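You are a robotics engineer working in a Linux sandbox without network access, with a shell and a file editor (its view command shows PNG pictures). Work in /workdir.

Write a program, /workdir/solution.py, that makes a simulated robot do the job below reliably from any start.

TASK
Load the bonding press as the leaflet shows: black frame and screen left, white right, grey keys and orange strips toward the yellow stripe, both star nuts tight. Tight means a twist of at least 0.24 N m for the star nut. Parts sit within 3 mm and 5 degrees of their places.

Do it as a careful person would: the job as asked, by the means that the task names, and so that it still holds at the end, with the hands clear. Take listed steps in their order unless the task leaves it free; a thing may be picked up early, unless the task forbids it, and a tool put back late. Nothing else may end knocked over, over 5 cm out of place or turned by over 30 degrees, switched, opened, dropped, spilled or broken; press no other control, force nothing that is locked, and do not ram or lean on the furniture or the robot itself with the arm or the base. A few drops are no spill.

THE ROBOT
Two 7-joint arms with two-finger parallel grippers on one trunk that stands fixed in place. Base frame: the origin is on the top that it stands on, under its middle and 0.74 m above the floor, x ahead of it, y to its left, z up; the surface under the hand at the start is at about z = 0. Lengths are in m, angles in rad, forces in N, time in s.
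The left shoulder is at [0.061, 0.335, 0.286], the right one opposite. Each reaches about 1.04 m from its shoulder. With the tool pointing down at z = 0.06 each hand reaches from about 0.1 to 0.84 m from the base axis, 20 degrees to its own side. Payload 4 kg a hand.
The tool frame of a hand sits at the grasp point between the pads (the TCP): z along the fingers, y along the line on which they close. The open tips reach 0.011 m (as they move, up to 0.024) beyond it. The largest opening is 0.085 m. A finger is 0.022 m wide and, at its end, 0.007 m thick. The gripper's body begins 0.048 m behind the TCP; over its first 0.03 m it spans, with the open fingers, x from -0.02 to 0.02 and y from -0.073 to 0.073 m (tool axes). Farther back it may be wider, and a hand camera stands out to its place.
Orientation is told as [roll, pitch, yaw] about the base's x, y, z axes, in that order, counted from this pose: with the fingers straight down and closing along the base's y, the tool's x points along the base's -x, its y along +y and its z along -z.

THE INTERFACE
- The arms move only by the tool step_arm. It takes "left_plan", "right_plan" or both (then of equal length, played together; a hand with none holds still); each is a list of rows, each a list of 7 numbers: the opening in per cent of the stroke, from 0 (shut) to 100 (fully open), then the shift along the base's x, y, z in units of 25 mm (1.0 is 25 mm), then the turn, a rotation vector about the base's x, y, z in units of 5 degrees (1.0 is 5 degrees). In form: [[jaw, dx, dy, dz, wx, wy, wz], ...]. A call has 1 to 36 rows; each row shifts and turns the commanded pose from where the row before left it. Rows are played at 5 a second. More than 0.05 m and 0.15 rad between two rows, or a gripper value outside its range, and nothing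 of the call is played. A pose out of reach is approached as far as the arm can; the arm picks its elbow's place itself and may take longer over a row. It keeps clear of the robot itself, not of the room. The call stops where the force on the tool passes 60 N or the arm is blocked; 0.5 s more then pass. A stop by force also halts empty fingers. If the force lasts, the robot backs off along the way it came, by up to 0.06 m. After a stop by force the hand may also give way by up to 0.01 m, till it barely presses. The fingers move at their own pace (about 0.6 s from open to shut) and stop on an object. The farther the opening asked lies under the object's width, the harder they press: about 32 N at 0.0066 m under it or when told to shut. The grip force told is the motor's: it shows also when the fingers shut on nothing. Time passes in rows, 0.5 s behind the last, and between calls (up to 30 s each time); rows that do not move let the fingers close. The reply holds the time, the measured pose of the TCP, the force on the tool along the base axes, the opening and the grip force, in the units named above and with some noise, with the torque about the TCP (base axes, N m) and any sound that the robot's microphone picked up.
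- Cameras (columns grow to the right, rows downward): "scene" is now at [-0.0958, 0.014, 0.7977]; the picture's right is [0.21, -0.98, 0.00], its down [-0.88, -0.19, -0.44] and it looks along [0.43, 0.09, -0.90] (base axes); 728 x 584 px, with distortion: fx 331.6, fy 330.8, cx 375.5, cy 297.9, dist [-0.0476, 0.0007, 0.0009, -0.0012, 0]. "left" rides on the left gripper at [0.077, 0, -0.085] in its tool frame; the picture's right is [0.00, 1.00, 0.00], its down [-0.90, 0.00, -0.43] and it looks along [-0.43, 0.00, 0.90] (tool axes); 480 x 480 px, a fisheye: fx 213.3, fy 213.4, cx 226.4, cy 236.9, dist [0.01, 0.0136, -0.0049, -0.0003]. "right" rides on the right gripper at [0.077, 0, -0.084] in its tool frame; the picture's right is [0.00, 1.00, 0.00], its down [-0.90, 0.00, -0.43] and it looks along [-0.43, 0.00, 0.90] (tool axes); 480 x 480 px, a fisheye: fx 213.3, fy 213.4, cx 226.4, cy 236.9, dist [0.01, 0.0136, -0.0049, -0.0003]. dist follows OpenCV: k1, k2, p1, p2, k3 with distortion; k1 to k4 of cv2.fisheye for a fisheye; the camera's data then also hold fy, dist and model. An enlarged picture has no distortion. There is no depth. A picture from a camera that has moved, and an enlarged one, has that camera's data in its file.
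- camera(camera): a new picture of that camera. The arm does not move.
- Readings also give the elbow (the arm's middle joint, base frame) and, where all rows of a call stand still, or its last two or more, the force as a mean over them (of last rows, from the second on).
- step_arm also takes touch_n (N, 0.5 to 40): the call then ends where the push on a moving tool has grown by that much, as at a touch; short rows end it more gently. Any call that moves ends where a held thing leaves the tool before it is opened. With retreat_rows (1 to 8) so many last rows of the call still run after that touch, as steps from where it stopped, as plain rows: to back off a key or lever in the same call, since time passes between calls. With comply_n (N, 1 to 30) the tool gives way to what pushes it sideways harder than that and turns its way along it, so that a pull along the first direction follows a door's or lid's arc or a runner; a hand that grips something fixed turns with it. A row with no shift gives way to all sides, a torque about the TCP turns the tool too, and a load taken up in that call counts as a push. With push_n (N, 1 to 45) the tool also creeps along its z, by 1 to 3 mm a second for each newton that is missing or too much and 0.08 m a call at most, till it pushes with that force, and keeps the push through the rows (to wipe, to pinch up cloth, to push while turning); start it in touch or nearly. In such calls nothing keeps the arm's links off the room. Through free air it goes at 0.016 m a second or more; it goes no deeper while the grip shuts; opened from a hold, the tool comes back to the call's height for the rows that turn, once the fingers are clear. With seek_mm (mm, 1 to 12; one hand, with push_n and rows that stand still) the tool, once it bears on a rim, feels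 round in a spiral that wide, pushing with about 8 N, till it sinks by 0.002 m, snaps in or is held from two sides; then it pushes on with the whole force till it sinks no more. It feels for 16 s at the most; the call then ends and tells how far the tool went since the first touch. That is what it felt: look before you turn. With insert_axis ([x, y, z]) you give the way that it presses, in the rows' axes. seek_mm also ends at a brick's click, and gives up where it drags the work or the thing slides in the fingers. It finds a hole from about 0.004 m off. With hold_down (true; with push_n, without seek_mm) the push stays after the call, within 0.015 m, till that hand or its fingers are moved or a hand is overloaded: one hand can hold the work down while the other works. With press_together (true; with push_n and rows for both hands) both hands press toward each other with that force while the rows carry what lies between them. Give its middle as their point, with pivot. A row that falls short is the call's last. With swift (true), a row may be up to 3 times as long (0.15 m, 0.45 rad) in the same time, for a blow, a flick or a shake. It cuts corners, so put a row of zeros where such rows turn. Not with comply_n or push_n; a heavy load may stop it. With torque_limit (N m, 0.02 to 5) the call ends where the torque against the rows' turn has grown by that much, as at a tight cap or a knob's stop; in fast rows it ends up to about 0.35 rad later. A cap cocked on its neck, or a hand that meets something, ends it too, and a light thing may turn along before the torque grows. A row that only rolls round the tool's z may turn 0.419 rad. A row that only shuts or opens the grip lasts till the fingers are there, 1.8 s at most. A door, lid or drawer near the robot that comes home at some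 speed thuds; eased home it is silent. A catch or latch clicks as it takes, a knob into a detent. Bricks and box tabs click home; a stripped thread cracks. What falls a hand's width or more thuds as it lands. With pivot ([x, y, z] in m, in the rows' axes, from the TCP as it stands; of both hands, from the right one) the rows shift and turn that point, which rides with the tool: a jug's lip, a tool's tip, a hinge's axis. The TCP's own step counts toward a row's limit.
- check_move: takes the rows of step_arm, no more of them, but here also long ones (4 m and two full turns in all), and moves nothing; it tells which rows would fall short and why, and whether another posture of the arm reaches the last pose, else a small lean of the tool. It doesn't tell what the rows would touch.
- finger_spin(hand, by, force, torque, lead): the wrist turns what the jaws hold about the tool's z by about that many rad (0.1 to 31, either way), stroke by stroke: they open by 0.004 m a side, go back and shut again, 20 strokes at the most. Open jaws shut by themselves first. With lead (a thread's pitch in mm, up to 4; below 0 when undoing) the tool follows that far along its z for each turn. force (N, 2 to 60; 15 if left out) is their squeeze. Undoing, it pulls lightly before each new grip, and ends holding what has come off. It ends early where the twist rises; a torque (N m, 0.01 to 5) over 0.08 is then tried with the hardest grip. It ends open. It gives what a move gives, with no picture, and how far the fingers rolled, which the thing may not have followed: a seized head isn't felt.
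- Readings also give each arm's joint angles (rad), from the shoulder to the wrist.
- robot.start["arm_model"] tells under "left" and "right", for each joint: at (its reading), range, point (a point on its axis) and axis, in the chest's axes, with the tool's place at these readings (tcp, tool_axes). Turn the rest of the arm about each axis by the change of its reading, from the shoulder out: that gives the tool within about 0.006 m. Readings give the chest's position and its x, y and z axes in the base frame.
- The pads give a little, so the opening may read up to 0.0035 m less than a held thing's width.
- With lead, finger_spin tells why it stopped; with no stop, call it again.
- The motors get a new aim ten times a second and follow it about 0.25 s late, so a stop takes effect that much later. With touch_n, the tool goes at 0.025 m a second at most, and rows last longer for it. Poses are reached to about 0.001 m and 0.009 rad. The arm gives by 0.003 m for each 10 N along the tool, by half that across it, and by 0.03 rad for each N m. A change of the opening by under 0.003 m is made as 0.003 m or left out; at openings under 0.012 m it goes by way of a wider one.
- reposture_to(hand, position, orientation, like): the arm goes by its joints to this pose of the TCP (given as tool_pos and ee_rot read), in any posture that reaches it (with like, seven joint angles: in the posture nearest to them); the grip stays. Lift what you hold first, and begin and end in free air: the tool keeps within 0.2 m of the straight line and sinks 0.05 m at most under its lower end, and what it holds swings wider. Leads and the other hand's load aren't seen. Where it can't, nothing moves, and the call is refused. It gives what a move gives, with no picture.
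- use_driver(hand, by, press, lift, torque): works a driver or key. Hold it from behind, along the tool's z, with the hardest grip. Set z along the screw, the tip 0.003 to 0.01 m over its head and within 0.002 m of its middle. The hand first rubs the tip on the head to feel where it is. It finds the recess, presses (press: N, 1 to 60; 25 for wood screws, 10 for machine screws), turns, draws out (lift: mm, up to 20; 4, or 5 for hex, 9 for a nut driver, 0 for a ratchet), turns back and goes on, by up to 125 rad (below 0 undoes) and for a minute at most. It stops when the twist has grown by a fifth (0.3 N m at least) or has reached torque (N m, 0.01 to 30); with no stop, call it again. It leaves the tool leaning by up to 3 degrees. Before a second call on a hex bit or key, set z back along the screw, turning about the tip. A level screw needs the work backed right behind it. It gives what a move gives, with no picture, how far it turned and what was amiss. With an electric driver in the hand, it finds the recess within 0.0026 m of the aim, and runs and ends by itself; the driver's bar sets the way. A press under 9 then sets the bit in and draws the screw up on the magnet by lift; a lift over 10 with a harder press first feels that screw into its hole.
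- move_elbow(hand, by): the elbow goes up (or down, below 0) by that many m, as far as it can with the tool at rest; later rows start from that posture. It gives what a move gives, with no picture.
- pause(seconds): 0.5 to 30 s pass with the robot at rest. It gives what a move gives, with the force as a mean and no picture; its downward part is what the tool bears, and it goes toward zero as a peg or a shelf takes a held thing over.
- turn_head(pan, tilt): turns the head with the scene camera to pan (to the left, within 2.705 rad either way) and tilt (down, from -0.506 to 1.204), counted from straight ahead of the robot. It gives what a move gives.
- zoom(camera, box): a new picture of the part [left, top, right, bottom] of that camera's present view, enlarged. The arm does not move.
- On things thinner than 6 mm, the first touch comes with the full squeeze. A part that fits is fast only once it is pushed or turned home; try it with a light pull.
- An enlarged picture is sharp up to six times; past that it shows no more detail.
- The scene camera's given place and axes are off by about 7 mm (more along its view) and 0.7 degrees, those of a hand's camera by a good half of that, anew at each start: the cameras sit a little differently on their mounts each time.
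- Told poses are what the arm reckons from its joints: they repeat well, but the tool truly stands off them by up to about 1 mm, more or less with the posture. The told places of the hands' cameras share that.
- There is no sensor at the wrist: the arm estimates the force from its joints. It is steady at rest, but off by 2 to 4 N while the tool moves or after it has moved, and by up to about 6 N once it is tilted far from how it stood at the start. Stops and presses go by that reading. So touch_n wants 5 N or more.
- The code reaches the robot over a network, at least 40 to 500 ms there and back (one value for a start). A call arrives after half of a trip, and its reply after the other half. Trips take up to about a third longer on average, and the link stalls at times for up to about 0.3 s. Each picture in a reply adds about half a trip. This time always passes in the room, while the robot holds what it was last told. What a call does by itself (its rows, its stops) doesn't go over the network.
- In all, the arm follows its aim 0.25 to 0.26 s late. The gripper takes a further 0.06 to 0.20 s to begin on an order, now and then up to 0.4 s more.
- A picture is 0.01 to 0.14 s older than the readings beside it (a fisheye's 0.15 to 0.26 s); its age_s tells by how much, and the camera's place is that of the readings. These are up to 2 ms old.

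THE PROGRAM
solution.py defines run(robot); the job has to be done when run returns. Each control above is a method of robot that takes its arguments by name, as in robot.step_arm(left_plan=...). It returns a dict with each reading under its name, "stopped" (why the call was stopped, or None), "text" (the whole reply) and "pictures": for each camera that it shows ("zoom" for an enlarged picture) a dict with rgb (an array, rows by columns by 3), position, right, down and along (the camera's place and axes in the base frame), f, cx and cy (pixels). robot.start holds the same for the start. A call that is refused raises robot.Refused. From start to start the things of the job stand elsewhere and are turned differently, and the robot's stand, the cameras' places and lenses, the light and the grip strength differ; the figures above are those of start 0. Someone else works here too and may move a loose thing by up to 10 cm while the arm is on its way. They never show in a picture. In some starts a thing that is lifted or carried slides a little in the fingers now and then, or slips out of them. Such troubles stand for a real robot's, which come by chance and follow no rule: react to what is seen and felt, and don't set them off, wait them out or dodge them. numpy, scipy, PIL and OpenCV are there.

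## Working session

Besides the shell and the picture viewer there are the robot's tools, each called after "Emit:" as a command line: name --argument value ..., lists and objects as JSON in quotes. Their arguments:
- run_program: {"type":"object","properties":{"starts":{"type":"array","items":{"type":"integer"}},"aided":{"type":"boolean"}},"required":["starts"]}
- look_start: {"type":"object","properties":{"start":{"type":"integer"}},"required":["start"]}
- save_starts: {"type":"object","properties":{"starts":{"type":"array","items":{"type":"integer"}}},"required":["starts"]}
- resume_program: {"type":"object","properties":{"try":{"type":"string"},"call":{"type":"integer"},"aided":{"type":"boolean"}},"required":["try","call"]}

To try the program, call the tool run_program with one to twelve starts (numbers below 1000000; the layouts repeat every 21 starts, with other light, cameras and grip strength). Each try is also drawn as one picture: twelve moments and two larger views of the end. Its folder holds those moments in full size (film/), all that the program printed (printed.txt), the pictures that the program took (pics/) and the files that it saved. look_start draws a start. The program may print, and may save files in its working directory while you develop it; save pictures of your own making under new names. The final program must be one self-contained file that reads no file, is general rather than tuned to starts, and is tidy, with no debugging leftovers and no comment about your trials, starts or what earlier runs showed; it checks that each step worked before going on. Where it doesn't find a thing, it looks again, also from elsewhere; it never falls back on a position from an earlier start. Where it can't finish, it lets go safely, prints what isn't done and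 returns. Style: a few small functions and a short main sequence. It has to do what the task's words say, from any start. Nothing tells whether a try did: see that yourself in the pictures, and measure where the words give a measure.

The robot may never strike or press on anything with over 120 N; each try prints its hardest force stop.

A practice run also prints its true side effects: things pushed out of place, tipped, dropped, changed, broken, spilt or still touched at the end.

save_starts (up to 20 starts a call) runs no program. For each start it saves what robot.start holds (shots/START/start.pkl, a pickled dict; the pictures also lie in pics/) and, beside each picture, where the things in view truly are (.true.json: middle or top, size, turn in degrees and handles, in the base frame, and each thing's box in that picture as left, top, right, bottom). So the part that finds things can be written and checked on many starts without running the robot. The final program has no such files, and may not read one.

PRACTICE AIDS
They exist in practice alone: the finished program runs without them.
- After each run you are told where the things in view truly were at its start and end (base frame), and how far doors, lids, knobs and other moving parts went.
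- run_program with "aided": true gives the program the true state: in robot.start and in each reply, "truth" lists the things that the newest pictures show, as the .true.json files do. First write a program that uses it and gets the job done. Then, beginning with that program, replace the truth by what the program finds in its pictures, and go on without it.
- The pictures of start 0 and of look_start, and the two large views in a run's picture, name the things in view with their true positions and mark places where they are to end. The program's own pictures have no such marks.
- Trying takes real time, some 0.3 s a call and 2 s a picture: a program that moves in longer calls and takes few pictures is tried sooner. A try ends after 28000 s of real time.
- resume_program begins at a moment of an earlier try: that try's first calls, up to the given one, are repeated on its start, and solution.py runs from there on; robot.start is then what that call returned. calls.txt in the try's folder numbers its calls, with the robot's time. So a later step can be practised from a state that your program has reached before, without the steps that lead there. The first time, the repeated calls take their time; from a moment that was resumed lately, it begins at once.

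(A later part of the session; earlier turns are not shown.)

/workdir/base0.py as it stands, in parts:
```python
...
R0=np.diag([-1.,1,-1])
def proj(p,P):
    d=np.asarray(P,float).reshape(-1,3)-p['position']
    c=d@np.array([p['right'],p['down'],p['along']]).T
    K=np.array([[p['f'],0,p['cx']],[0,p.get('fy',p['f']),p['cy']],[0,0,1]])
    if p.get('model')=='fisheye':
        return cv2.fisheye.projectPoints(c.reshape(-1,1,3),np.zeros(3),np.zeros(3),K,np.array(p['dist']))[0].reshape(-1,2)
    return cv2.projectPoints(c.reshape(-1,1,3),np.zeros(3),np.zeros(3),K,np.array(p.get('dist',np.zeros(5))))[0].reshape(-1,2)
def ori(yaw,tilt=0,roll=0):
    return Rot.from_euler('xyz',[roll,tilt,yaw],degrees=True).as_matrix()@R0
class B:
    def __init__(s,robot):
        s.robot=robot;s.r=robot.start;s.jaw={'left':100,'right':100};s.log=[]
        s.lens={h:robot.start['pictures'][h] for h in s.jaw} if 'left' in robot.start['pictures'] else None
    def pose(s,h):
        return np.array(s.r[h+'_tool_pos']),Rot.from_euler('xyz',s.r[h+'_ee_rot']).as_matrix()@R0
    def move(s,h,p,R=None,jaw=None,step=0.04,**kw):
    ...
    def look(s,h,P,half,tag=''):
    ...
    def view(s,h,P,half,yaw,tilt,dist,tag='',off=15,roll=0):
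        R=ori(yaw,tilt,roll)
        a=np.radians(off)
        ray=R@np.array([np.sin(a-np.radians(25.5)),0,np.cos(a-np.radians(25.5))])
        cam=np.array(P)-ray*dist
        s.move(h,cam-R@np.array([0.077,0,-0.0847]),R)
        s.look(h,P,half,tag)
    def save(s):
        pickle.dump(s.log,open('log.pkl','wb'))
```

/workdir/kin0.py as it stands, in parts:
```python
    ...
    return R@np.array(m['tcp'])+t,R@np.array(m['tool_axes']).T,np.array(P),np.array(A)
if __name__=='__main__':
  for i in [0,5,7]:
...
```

View /workdir/view/a.png

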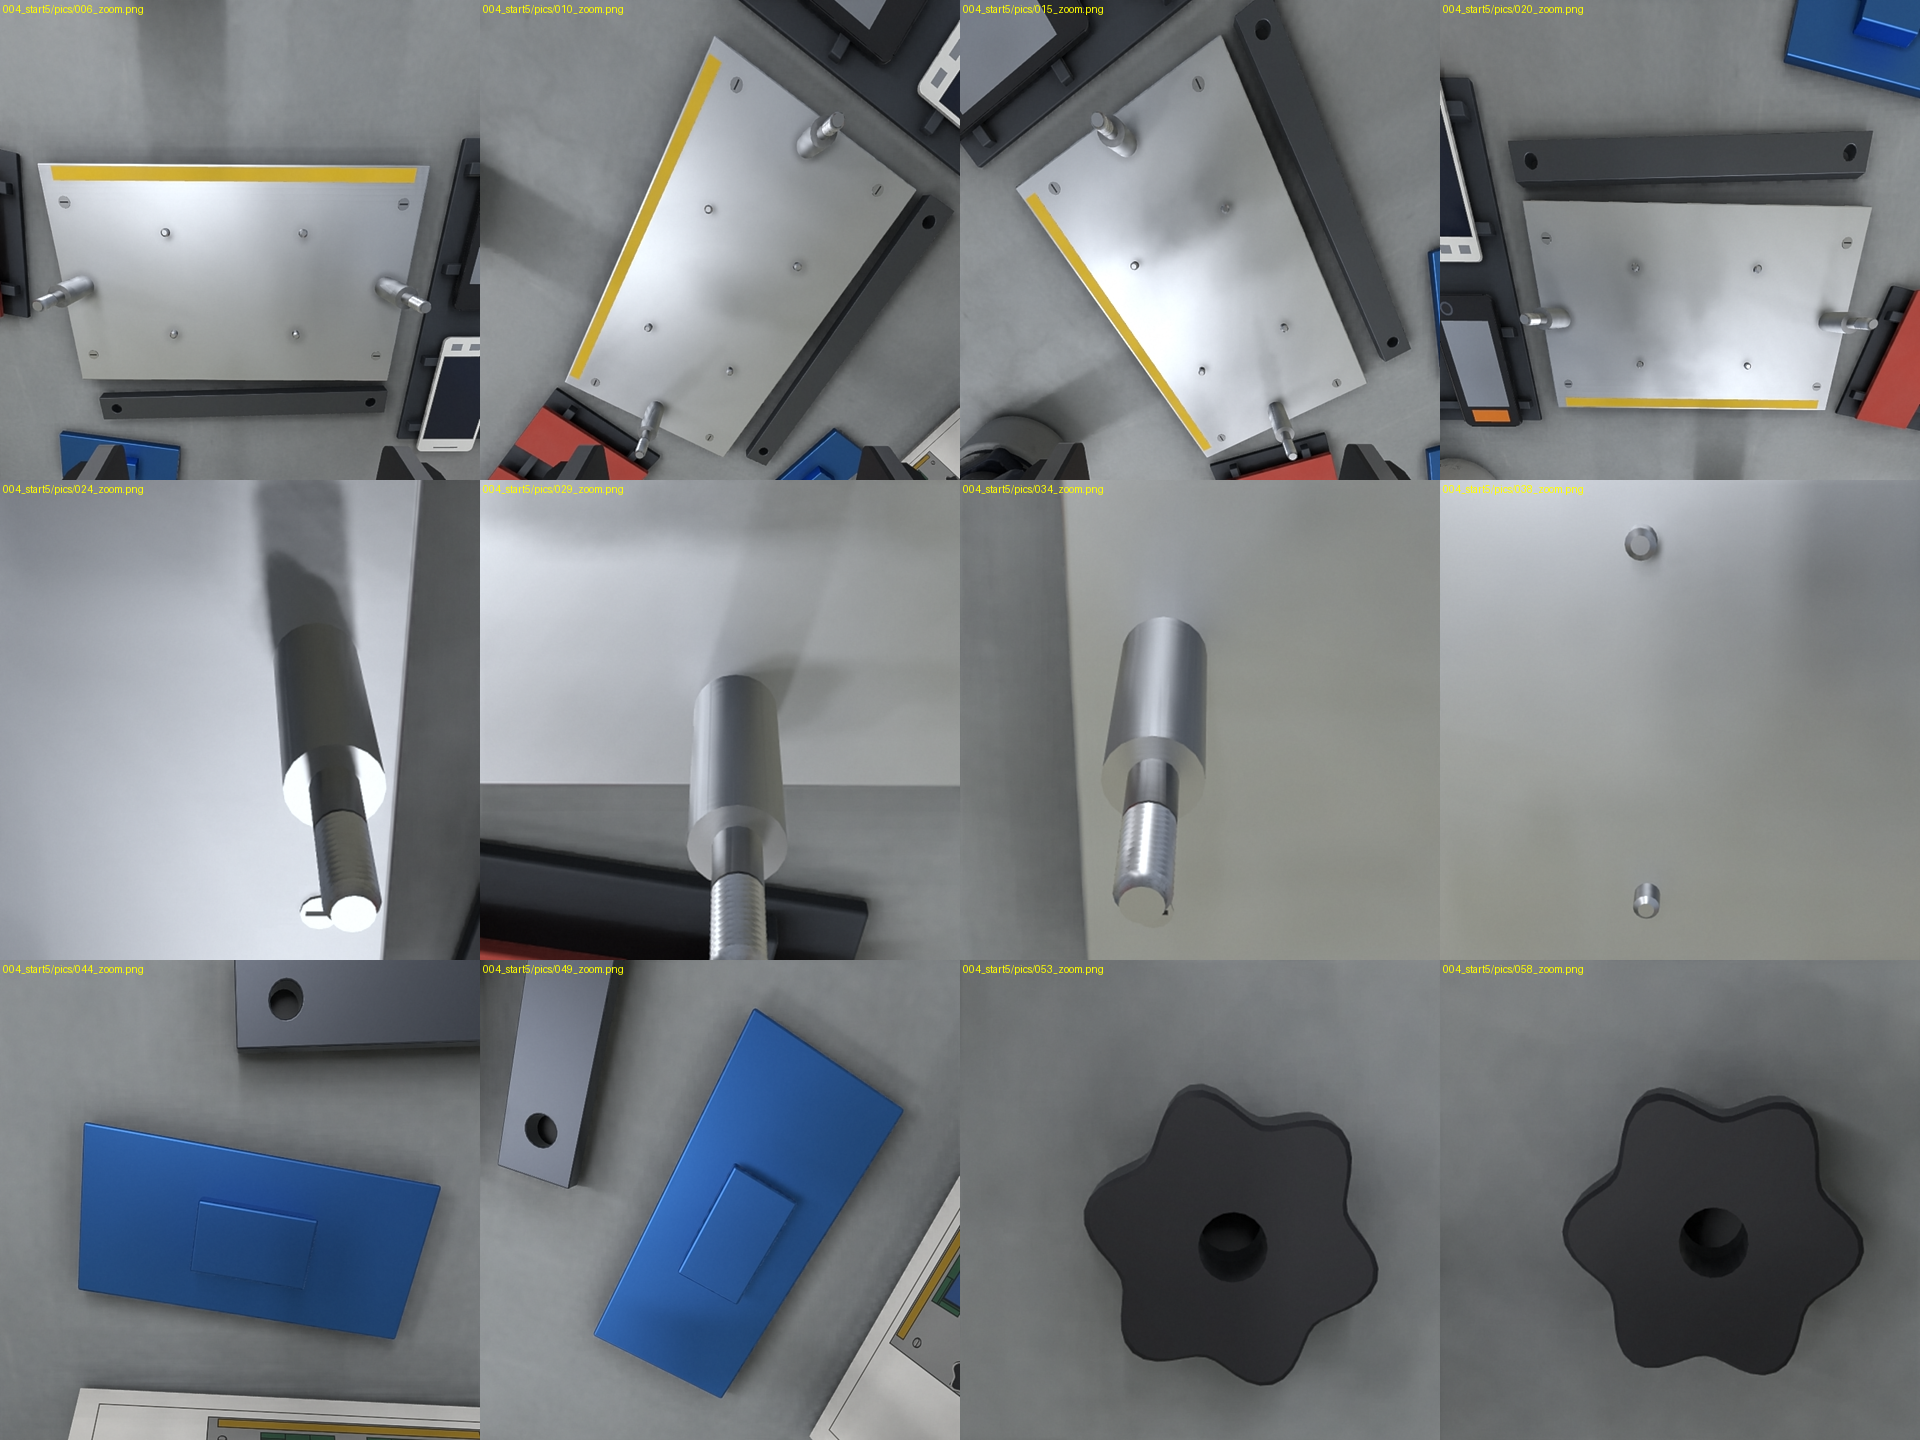

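View /workdir/view/b.png

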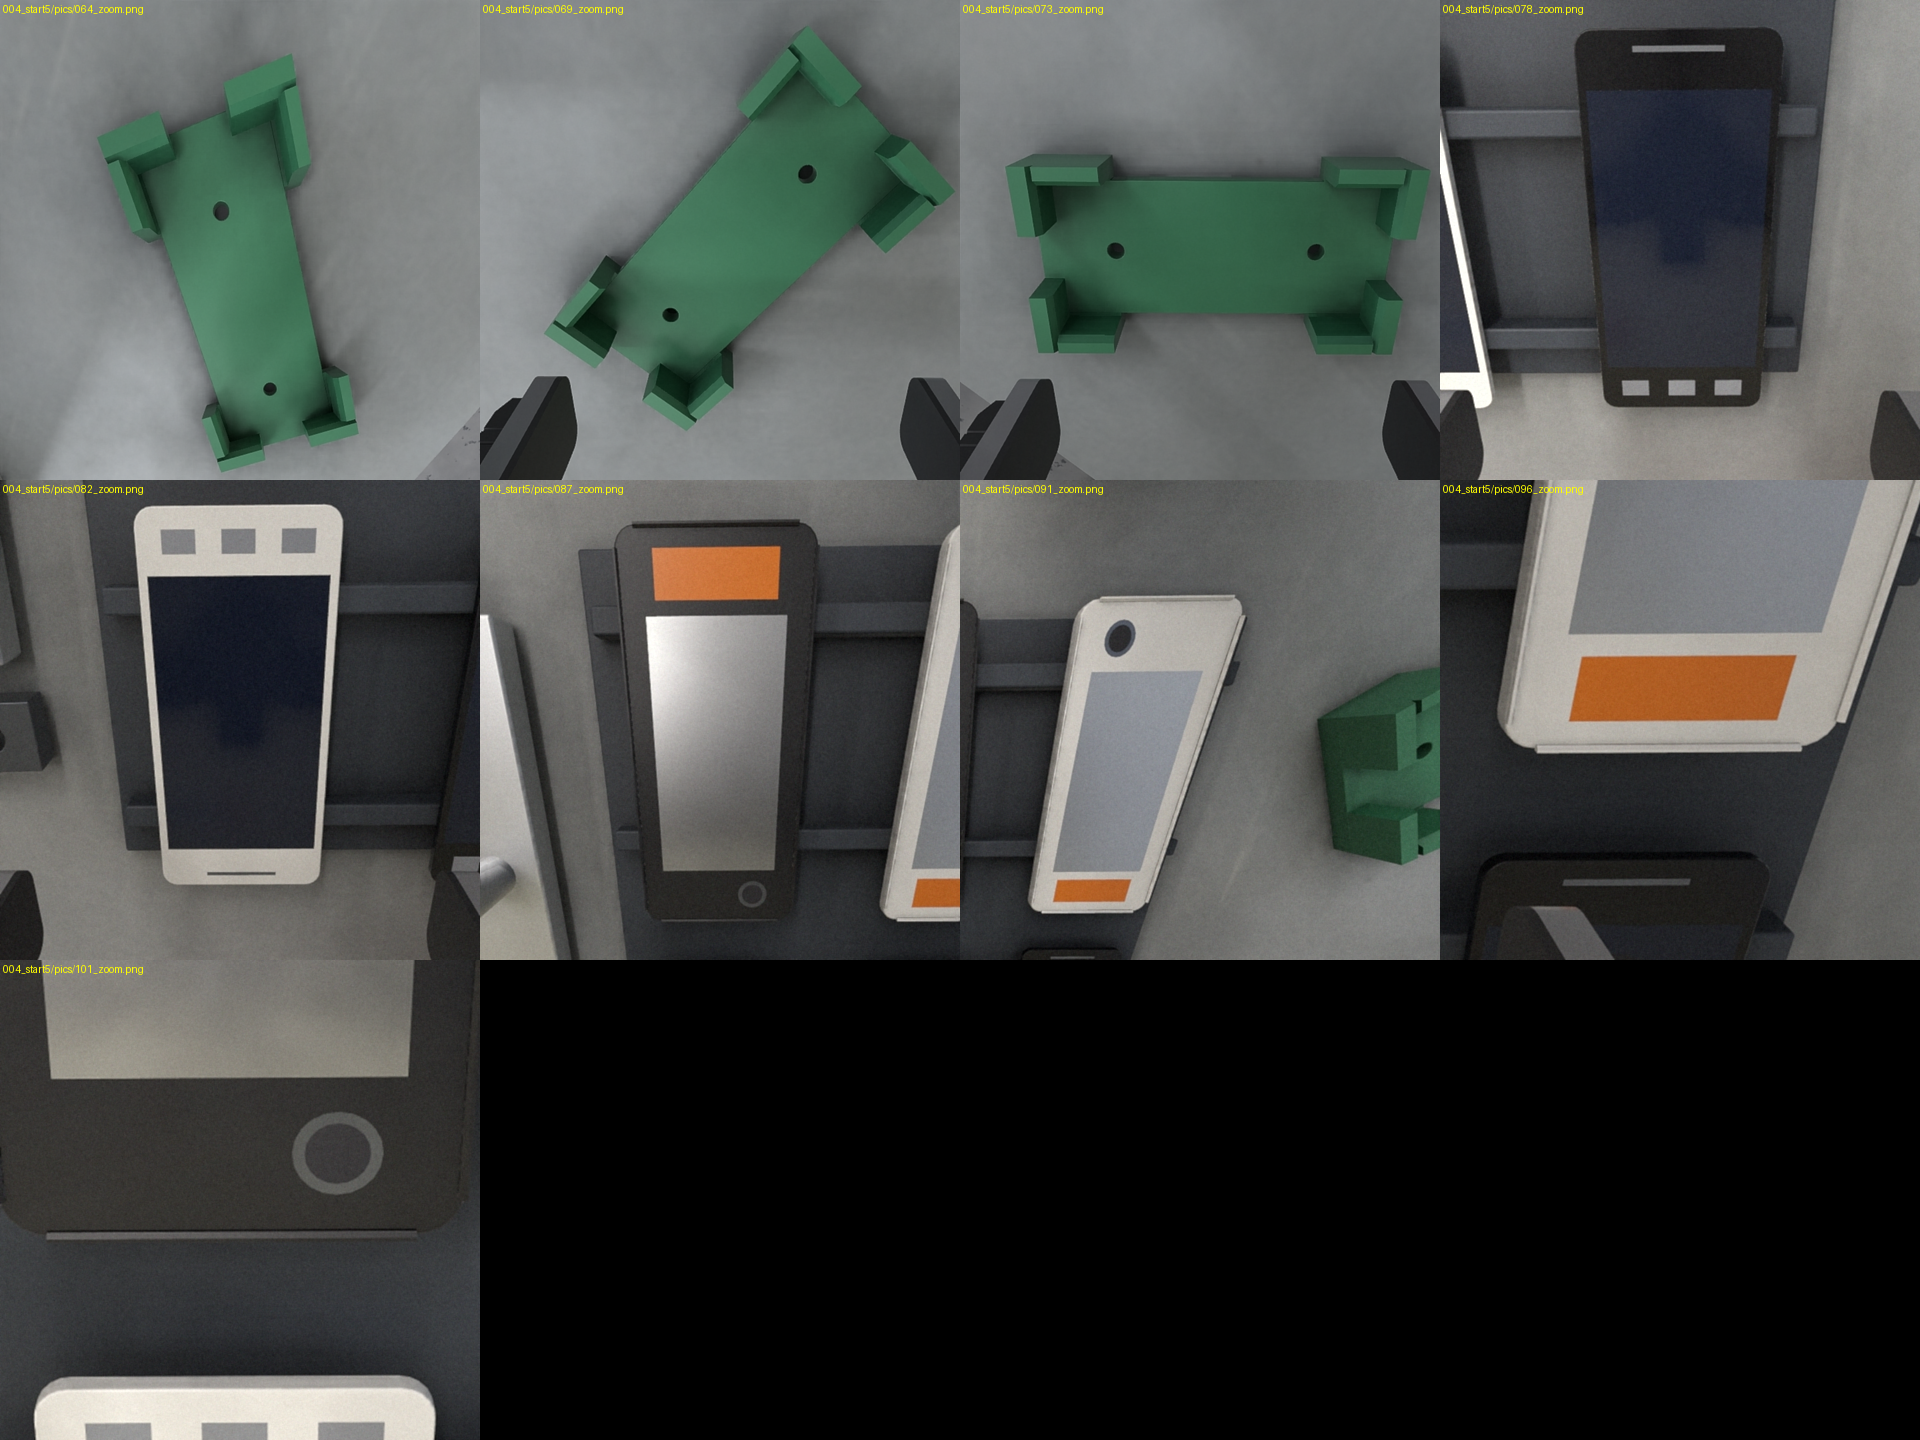

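```bash
cd /workdir; cat > meas0.py <<'E'
from base0 import *
from scipy.optimize import least_squares
L=pickle.load(open('runs/004_start5/log.pkl','rb'))
def back(p,uv,z):
    d=p['along']+(uv[0]-p['cx'])/p['f']*p['right']+(uv[1]-p['cy'])/p['f']*p['down']
    return p['position']+d*(z-p['position'][2])/d[2]
V=[
 dict(c1=(38,163),c2=(430,166),c3=(388,381),c4=(82,378),s1=(64,202),s2=(403,204),s3=(376,355),s4=(93,354),p1=(165,232),p2=(303,233),p3=(295,334),p4=(173,334),t1=(38,304),t2=(425,307),y1=(51,166),y2=(417,168),y3=(414,184),y4=(54,181)),
 dict(c1=(85,380),c2=(234,37),c3=(436,189),c4=(243,457),s1=(115,382),s2=(256,84),s3=(397,190),s4=(229,437),p1=(168,327),p2=(228,209),p3=(317,266),p4=(250,371),t1=(160,454),t2=(357,119)),
 dict(c1=(248,457),c2=(56,187),c3=(261,35),c4=(406,382),s1=(261,438),s2=(94,188),s3=(238,83),s4=(376,383),p1=(242,372),p2=(174,266),p3=(266,208),p4=(325,328),t1=(333,456),t2=(137,119)),
 dict(c1=(385,410),c2=(118,407),c3=(83,200),c4=(432,207),s1=(377,386),s2=(128,384),s3=(106,238),s4=(407,243),p1=(307,366),p2=(200,364),p3=(196,268),p4=(318,269),t1=(433,324),t2=(85,319))]
keys=[k for k in V[1]]
X0=np.array([back(L[0]['pic'],V[0][k],0.012) for k in keys])
def cam(p,m):
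    R=np.array([p['right'],p['down'],p['along']]).T
    R2=R@Rot.from_rotvec(m[3:6]).as_matrix()
    return dict(p,position=p['position']+R@m[:3],right=R2[:,0],down=R2[:,1],along=R2[:,2])
def res(x):
    X=x[6:].reshape(-1,3);r=[]
    for i,v in enumerate(V):
        r.append((proj(cam(L[i]['pic'],x[:6]),X)-np.array([v[k] for k in keys])).ravel())
    return np.concatenate(r+[x[:3]/0.004,x[3:6]/0.007])
s=least_squares(res,np.r_[np.zeros(6),X0.ravel()])
print(s.x[:6],np.std(s.fun))
X=s.x[6:].reshape(-1,3)
c=X[:4].mean(0);a=X[1]+X[2]-X[0]-X[3];yaw=np.arctan2(a[1],a[0])-np.pi/2
print(c,np.degrees(yaw))
Rz=Rot.from_euler('z',yaw).as_matrix()
for k,x in zip(keys,X):print(k,(Rz.T@(x-[c[0],c[1],0])*1000).round(1))
for k in ['y1','y2','y3','y4']:print(k,(Rz.T@(back(cam(L[0]['pic'],s.x[:6]),V[0][k],c[2])-[c[0],c[1],0])*1000).round(1))
E
python3 meas0.py
python3 - <<'E'
import sys;sys.path.insert(0,'/workdir')
from base0 import *
from PIL import Image
# plan views of the room at floor and bench height
ims=[]
for i in [8,7,1,3]:
    s=pickle.load(open(f'/workdir/shots/{i}/start.pkl','rb'));p=s['pictures']['scene']
    for z in [0,-0.74]:
        xs=np.arange(1.0,-0.6,-0.004);ys=np.arange(1.3,-1.1,-0.004)
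        X,Y=np.meshgrid(xs,ys,indexing='ij')
        uv=proj(p,np.c_[X.ravel(),Y.ravel(),np.full(X.size,z)]).reshape(*X.shape,2).astype('f4')
        im=cv2.remap(p['rgb'],uv[...,0],uv[...,1],1)
        for y in np.arange(-1,1.3,0.2):
            c=int((1.3-y)/0.004);im[::6,c]=(255,255,0);cv2.putText(im,'%.1f'%y,(c,12),0,0.4,(255,255,0))
        for x in np.arange(-0.4,1,0.2):
            c=int((1-x)/0.004);im[c,::6]=(255,255,0);cv2.putText(im,'%.1f'%x,(0,c),0,0.4,(255,255,0))
        ims.append(im)
Image.fromarray(np.vstack([np.hstack(ims[k:k+2]) for k in (0,4)])).save('/workdir/view/a.png')
E
```

```text
[-0.0031  0.0003  0.0002  0.0036  0.0018 -0.0045] 0.41940328872873395
[0.259  0.0499 0.0139] -0.18384705131834836
c1 [ -85.3 -140.7   11.5]
c2 [-84.6 140.3  15.9]
c3 [ 84.6 140.9  15.8]
c4 [  85.3 -140.5   12.3]
s1 [ -60.1 -125.1   15.8]
s2 [-60.6 126.5  16.1]
s3 [ 60.6 127.3  13.5]
s4 [  60.2 -124.9   15.4]
p1 [-40.2 -51.2  20.3]
p2 [-40.2  52.9  20.2]
p3 [40.8 53.2 14.6]
p4 [ 40.7 -52.   17.9]
t1 [   0.2 -122.4   85.5]
t2 [ -0.2 124.   85.3]
y1 [ -83.  -130.6   13.9]
y2 [-83.6 132.4  13.9]
y3 [-73.5 132.4  13.9]
y4 [ -73.6 -130.5   13.9]
```

View /workdir/view/a.png

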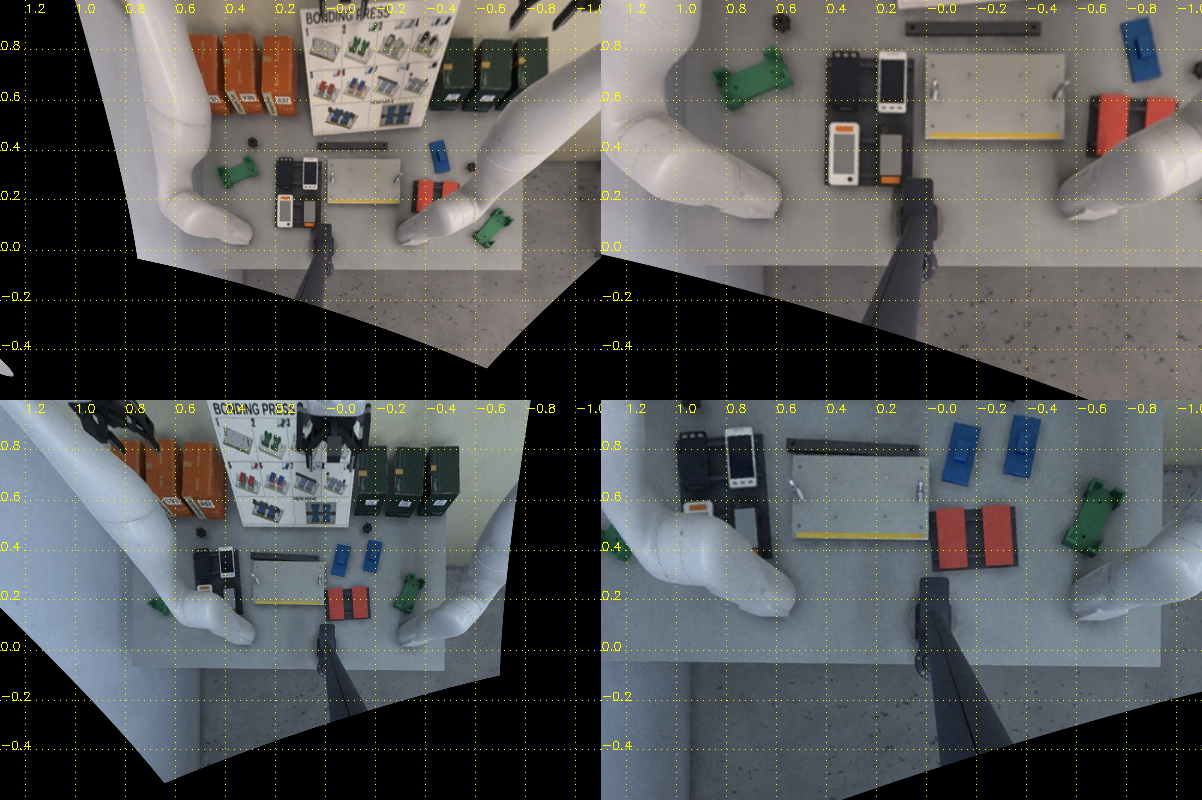

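```bash
cd /workdir; cat > meas1.py <<'E'
from base0 import *
from PIL import Image
import sys
L=pickle.load(open('runs/004_start5/log.pkl','rb'))
M={'right':np.array([-0.0031,0.0003,0.0002,0.0036,0.0018,-0.0045]),'left':np.zeros(6)}
def cam(p,m):
    R=np.array([p['right'],p['down'],p['along']]).T
    R2=R@Rot.from_rotvec(m[3:6]).as_matrix()
    return dict(p,position=p['position']+R@m[:3],right=R2[:,0],down=R2[:,1],along=R2[:,2])
def rect(i,c,yaw,z,hx=80,hy=45,s=6,gain=1):
    p=cam(L[i]['pic'],M[L[i]['h']])
    X,Y=np.meshgrid(np.arange(-hx,hx,1/s),np.arange(hy,-hy,-1/s))
    P=np.c_[X.ravel(),Y.ravel(),0*X.ravel()]/1000@Rot.from_euler('z',yaw,degrees=True).as_matrix().T+[c[0],c[1],z]
    uv=proj(p,P).reshape(*X.shape,2).astype('f4')
    im=np.clip(cv2.remap(p['rgb'],uv[...,0],uv[...,1],2)*float(gain),0,255).astype('u1')
    for x in range(-hx//10*10,hx,10):
        k=(x+hx)*s
        if k>=0: im[::6,k]=(255,255,0);cv2.putText(im,str(x),(k,12),0,0.4,(255,255,0))
    for y in range(hy//10*10,-hy,-10):
        k=(hy-y)*s;im[k,::6]=(255,255,0);cv2.putText(im,str(y),(0,k),0,0.4,(255,255,0))
    return im
if __name__=='__main__':
    ims=[rect(14,(0.251,-0.442),48,0.012,gain=1.4),rect(14,(0.251,-0.442),48,0.027,gain=1.4),rect(8,(0.446,-0.073),81,0.006,gain=1.3),rect(8,(0.446,-0.073),81,0.02,gain=1.3),
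      rect(15,(0.36,0.354),180,0.018,gain=1.3),rect(16,(0.361,0.26),0,0.018)]
    Image.fromarray(np.vstack([np.hstack(ims[k:k+2]) for k in (0,2,4)])).save('/workdir/view/a.png')
E
python3 meas1.py
```

```text
(no output)
```

View /workdir/view/a.png

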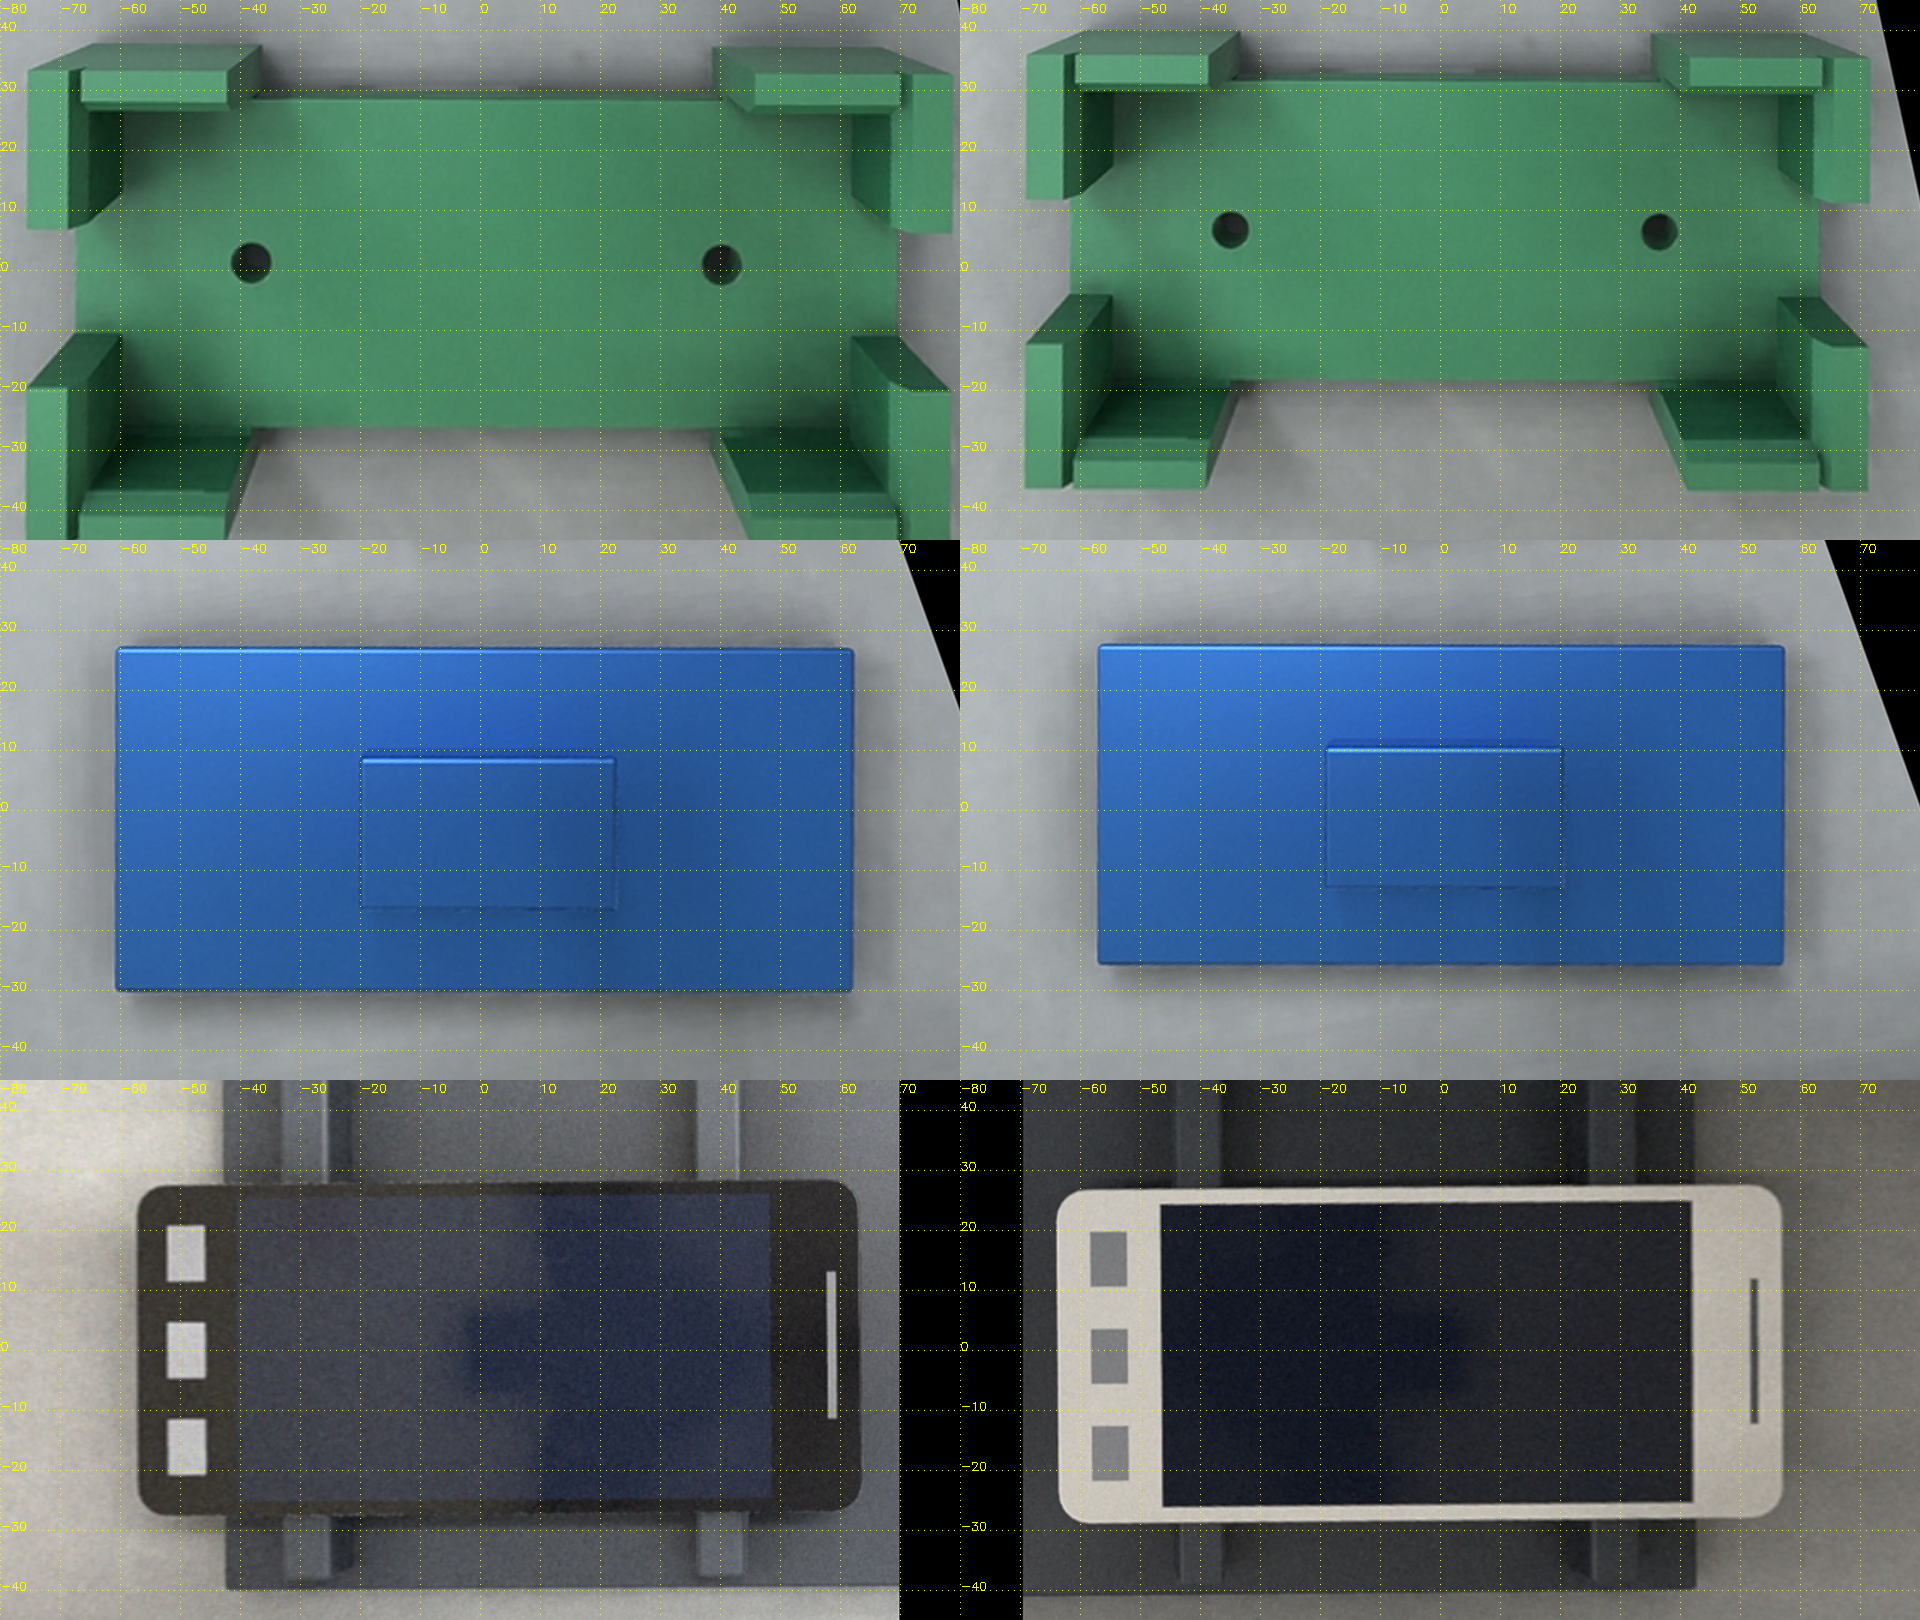

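```bash
cd /workdir; cat >> base0.py <<'E'
def ik(h,p,R):
    s=1 if h=='left' else -1
    w=np.array(p)-0.3095*R[:,2]-[0.06,0.33*s,0.2858]
    d=np.linalg.norm(w);a=np.arctan2(w[1],w[0]);U,F=0.4208,0.3143
    q4=np.arccos(np.clip((d*d-U*U-F*F)/(2*U*F),-1,1))
    q2=np.arctan2(np.hypot(w[0],w[1]),w[2])-np.arctan2(F*np.sin(q4),U+F*np.cos(q4))
    W=Rot.from_euler('ZY',[a,q2+q4]).inv()*Rot.from_matrix(R@np.diag([-1.,-1,1]))
    q5,q6,q7=W.as_euler('ZYZ')
    if abs(q5)>np.pi/2:q5,q6,q7=q5-np.sign(q5)*np.pi,-q6,q7-np.sign(q7)*np.pi
    return np.array([-s*a,q2,0,q4,s*q5,q6,s*q7])
def repost(b,h,p,R):
    q=ik(h,p,R);t=b.r['time_s']
    try:
        b.r=b.robot.reposture_to(hand=h,position=list(map(float,p)),orientation=list(map(float,Rot.from_matrix(R@R0).as_euler('xyz'))),like=list(map(float,q)))
    except b.robot.Refused as e:
        print('refused',e,q);return
    p1,R1=b.pose(h)
    print('repost',h,q.round(2),b.r[h+'_joint angles'],((p1-p)*1e3).round(1),np.degrees(Rot.from_matrix(R1@R.T).as_rotvec()).round(2),b.r['stopped'],'%.1fs'%(b.r['time_s']-t))
E
cat base0.py > solution.py; cat >> solution.py <<'E'
def run(robot):
    b=B(robot)
    repost(b,'left',[0.25,0.58,0.2],ori(180))
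    repost(b,'right',[0.3,-0.05,0.2],ori(-90))
    print(b.r['text'])
    p0,Ra=b.pose('right')
    for k in range(6):
        for d in (1,-1):
            b.r=robot.step_arm(right_plan=[[100,d*0.4,d*0.6,0,0,0,d*0.5]]*2)
            p,R=b.pose('right');print(d,((p-p0)*1e3).round(1),np.degrees(Rot.from_matrix(R@Ra.T).as_rotvec()).round(2))
    for k in range(8):
        b.r=robot.step_arm(right_plan=[[100,0.012,0,0,0,0,0]])
        p,R=b.pose('right');print('small',((p-p0)*1e3).round(1),np.degrees(Rot.from_matrix(R@Ra.T).as_rotvec()).round(2))
    print(robot.check_move(right_plan=[[100,0,0,-4,0,0,0],[100,-12,0,0,0,0,0],[100,30,0,0,0,0,0]]))
    # fingertip reach on the press plate
    b.move('right',[0.259,0.05,0.12],ori(-180))
    b.move('right',[0.259,0.05,0.05],ori(-180))
    for jaw in (100,80,66,50,36,28):
        b.move('right',[0.259,0.05,0.046],ori(-180),jaw=jaw)
        b.r=robot.step_arm(right_plan=[[jaw,0,0,0,0,0,0]]*3)
        f0=b.r['right_wrist_force']
        b.r=robot.step_arm(right_plan=[[jaw,0,0,-0.04,0,0,0]]*28,touch_n=6)
        print(jaw,b.r['right_grip_width'],b.r['right_tool_pos'],f0,b.r['right_wrist_force'],b.r['stopped'])
        b.r=robot.pause(seconds=0.5)
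        print('   ',b.r['right_tool_pos'],b.r['right_wrist_force'])
        b.look('right',b.pose('right')[0],0.07,'fingers%d'%jaw)
    print(b.r['text'])
    b.move('right',[0.259,0.05,0.2],ori(-180),jaw=70)
    b.move('right',[0.33,0.0,0.2],ori(-180),jaw=70)
    robot.turn_head(pan=0,tilt=0.9)
    p=robot.camera(camera='scene')['pictures']['scene']
    for yaw in (-180,-90):
        b.move('right',[0.33,0.0,0.2],ori(yaw),jaw=70)
        u,v=proj(p,[0.33,0,0.29])[0]
        z=robot.zoom(camera='scene',box=[int(u-100),int(v-80),int(u+100),int(v+80)])['pictures']['zoom']
        b.log.append(dict(tag='hand',pic=z,pose=b.pose('right'),h='scene'))
    # side views
    b.jaw['right']=100
    b.view('right',[0.37,-0.367,0.01],0.025,-180,-45,0.17,'nutside',off=5)
    b.move('right',[0.3,-0.2,0.2],ori(-180))
    repost(b,'right',[0.25,-0.55,0.2],ori(180))
    repost(b,'left',[0.35,0.45,0.2],ori(180))
    b.view('left',[0.275,0.33,0.017],0.015,180,-40,0.17,'wfside',off=5)
    b.view('left',[0.214,0.353,0.017],0.07,180,-20,0.19,'wf',off=15)
    b.view('left',[0.215,0.259,0.017],0.07,180,-20,0.19,'bf',off=15)
    b.save()
E
```

```text
(no output)
```

Emit:
run_program --starts '[5]'

```text
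start 5: the program ran to its end; ended at 121 s after 94 calls; force stops 0; side effects: none; picture: runs/005_start5/film.png
truly, at the start (base frame, m): alignment mould middle [0.179, 0.524, 0.014], turned -146.0 degrees; black phone frame middle [0.215, 0.259, 0.017], turned -90.0 degrees; black front screen middle [0.36, 0.354, 0.016], turned 90.0 degrees; silicone pad middle [0.219, -0.162, 0.017], turned -101.0 degrees; pressure block middle [0.446, -0.073, 0.01], turned -9.0 degrees; alignment mould middle [0.251, -0.442, 0.014], turned -42.0 degrees; white phone frame middle [0.214, 0.353, 0.017], turned 90.0 degrees; white front screen middle [0.361, 0.26, 0.016], turned -90.0 degrees; silicone pad middle [0.202, -0.254, 0.017], turned -101.0 degrees; pressure block middle [0.428, -0.245, 0.01], turned -101.0 degrees; bridge bar middle [0.372, 0.057, 0.006], turned -88.0 degrees; star nut middle [0.455, 0.508, 0.01], turned 151.0 degrees; star nut middle [0.37, -0.367, 0.01], turned -73.0 degrees; ribbed screen rest middle [0.284, 0.307, 0.007], turned -90.0 degrees; ribbed mat rest middle [0.211, -0.208, 0.007], turned -101.0 degrees; press leaflet middle [0.612, 0.063, 0.133], turned -93.0 degrees
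truly, at the end (base frame, m): alignment mould middle [0.179, 0.524, 0.014], turned -146.0 degrees; black phone frame middle [0.215, 0.259, 0.017], turned -90.0 degrees; black front screen middle [0.36, 0.354, 0.016], turned 90.0 degrees; silicone pad middle [0.219, -0.162, 0.017], turned -101.0 degrees; pressure block middle [0.446, -0.073, 0.01], turned -9.0 degrees; alignment mould middle [0.251, -0.442, 0.014], turned -42.0 degrees; white phone frame middle [0.214, 0.353, 0.017], turned 90.0 degrees; white front screen middle [0.361, 0.26, 0.016], turned -90.0 degrees; silicone pad middle [0.202, -0.254, 0.017], turned -101.0 degrees; pressure block middle [0.428, -0.245, 0.01], turned -101.0 degrees; bridge bar middle [0.372, 0.057, 0.006], turned -88.0 degrees; star nut middle [0.455, 0.508, 0.01], turned 151.0 degrees; star nut middle [0.387, -0.415, 0.01], turned -70.0 degrees; ribbed screen rest middle [0.284, 0.307, 0.007], turned -90.0 degrees; ribbed mat rest middle [0.211, -0.208, 0.007], turned -101.0 degrees; sealed cragfil carton middle [0.627, -0.521, 0.052], turned -83.0 degrees
4]
left_elbow: [0.097, 0.3819, 0.702]
right_tool_pos: [0.2583, 0.0497, 0.04]
right_ee_rot: [0.0, 0.0, -3.14]
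right_wrist_force: [-1.3, 1.8, -0.7]
right_mean force: [-1.26, 1.85, -0.7]
right_torque: [-0.17, -0.09, -0.07]
right_grip_width: 0.0244
right_gripper_force: 0.0
right_joint angles: [1.237, 0.674, 0.22, 1.918, -0.251, 0.576, -0.852]
right_elbow: [0.151, -0.083, 0.6138]
chest position: [-0.0, -0.0001, 0.2858]
chest axes: [[1.0, 0.0, 0.0], [0.0, 1.0, 0.0], [0.0, 0.0, 1.0]]
head pan, tilt: [0.099, 1.201]
move right [0.259 0.05  0.2  ] err mm [-0.3  0.4  0.4] deg [ 0.11 -0.11  0.09] None [1.299, 0.396, 0.293, 1.738, -0.131, 1.025, -0.956] [-0.6, 1.4, -1.4]
move right [0.33 0.   0.2 ] err mm [ 0.7 -0.7 -0.1] deg [0.11 0.11 0.09] None [1.105, 0.393, 0.312, 1.747, -0.141, 1.023, -0.738] [0.3, 2.7, 0.5]
move right [0.33 0.   0.2 ] err mm [-0.5  0.8 -0.1] deg [0.   0.   0.09] None [1.11, 0.393, 0.312, 1.747, -0.14, 1.023, -0.745] [-0.2, 2.5, 0.0]
move right [0.33 0.   0.2 ] err mm [-0.4 -0.8  0. ] deg [-0.23 -0.11 -0.13] None [0.853, 0.389, -0.04, 1.738, 0.021, 1.016, 0.667] [-4.6, 3.1, -0.9]
move right [ 0.4104 -0.367   0.0751] err mm [ 1.0458 -0.5    -0.1531] deg [ 0.21 -0.71  0.41] None [0.166, 1.007, 0.433, 1.401, -0.202, 1.567, 0.318] [-3.0, 2.6, 2.3]
look nutside [ 0.0777 -0.0011 -0.0851] [-0.4312  0.0007  0.9023] 1233.9
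move right [ 0.3 -0.2  0.2] err mm [-0.6  0.4  0.7] deg [ 0.4   0.11 -0.21] None [0.976, 0.054, 0.52, 2.196, -0.044, 0.897, -0.433] [-0.5, 1.3, -0.4]
repost right [-0.86  0.1   0.    2.13  0.    0.9   0.86] [-0.862, 0.106, -0.002, 2.133, 0.003, 0.906, 0.855] [ 0.1  0.1 -0.2] [ 0.    0.23 -0.09] None 5.5s
repost left [-0.39  0.16  0.    2.07  0.    0.91  0.39] [-0.428, 0.154, -0.038, 2.075, 0.01, 0.909, 0.387] [-0.1 -0.1 -0.3] [ 0.23 -0.11 -0.09] None 2.4s
move left [0.3095 0.33   0.0853] err mm [-0.3309  0.1     0.2773] deg [-0.    0.11  0.21] None [-0.051, 0.757, -0.068, 1.848, 0.037, 1.237, -0.044] [0.7, -1.7, 1.1]
look wfside [ 0.0769  0.0006 -0.0848] [-0.4315 -0.0008  0.9021] 1232.1
move left [0.2091 0.353  0.1275] err mm [-0.4069 -0.3    -0.0531] deg [-0.27 -0.    0.19] None [-0.159, 0.251, -0.07, 2.386, 0.056, 0.852, 0.042] [0.9, -1.1, 0.4]
look wf [ 0.077   0.0005 -0.0847] [-0.4312  0.0007  0.9021] 559.9
move left [0.2101 0.259  0.1275] err mm [-0.1069 -0.5    -0.3531] deg [ 0.27 -0.06 -0.42] None [0.11, 0.278, -0.199, 2.354, -0.058, 0.85, -0.26] [1.1, -0.1, -1.5]
look bf [ 0.0769  0.0001 -0.0847] [-0.4317  0.0012  0.902 ] 559.9
```

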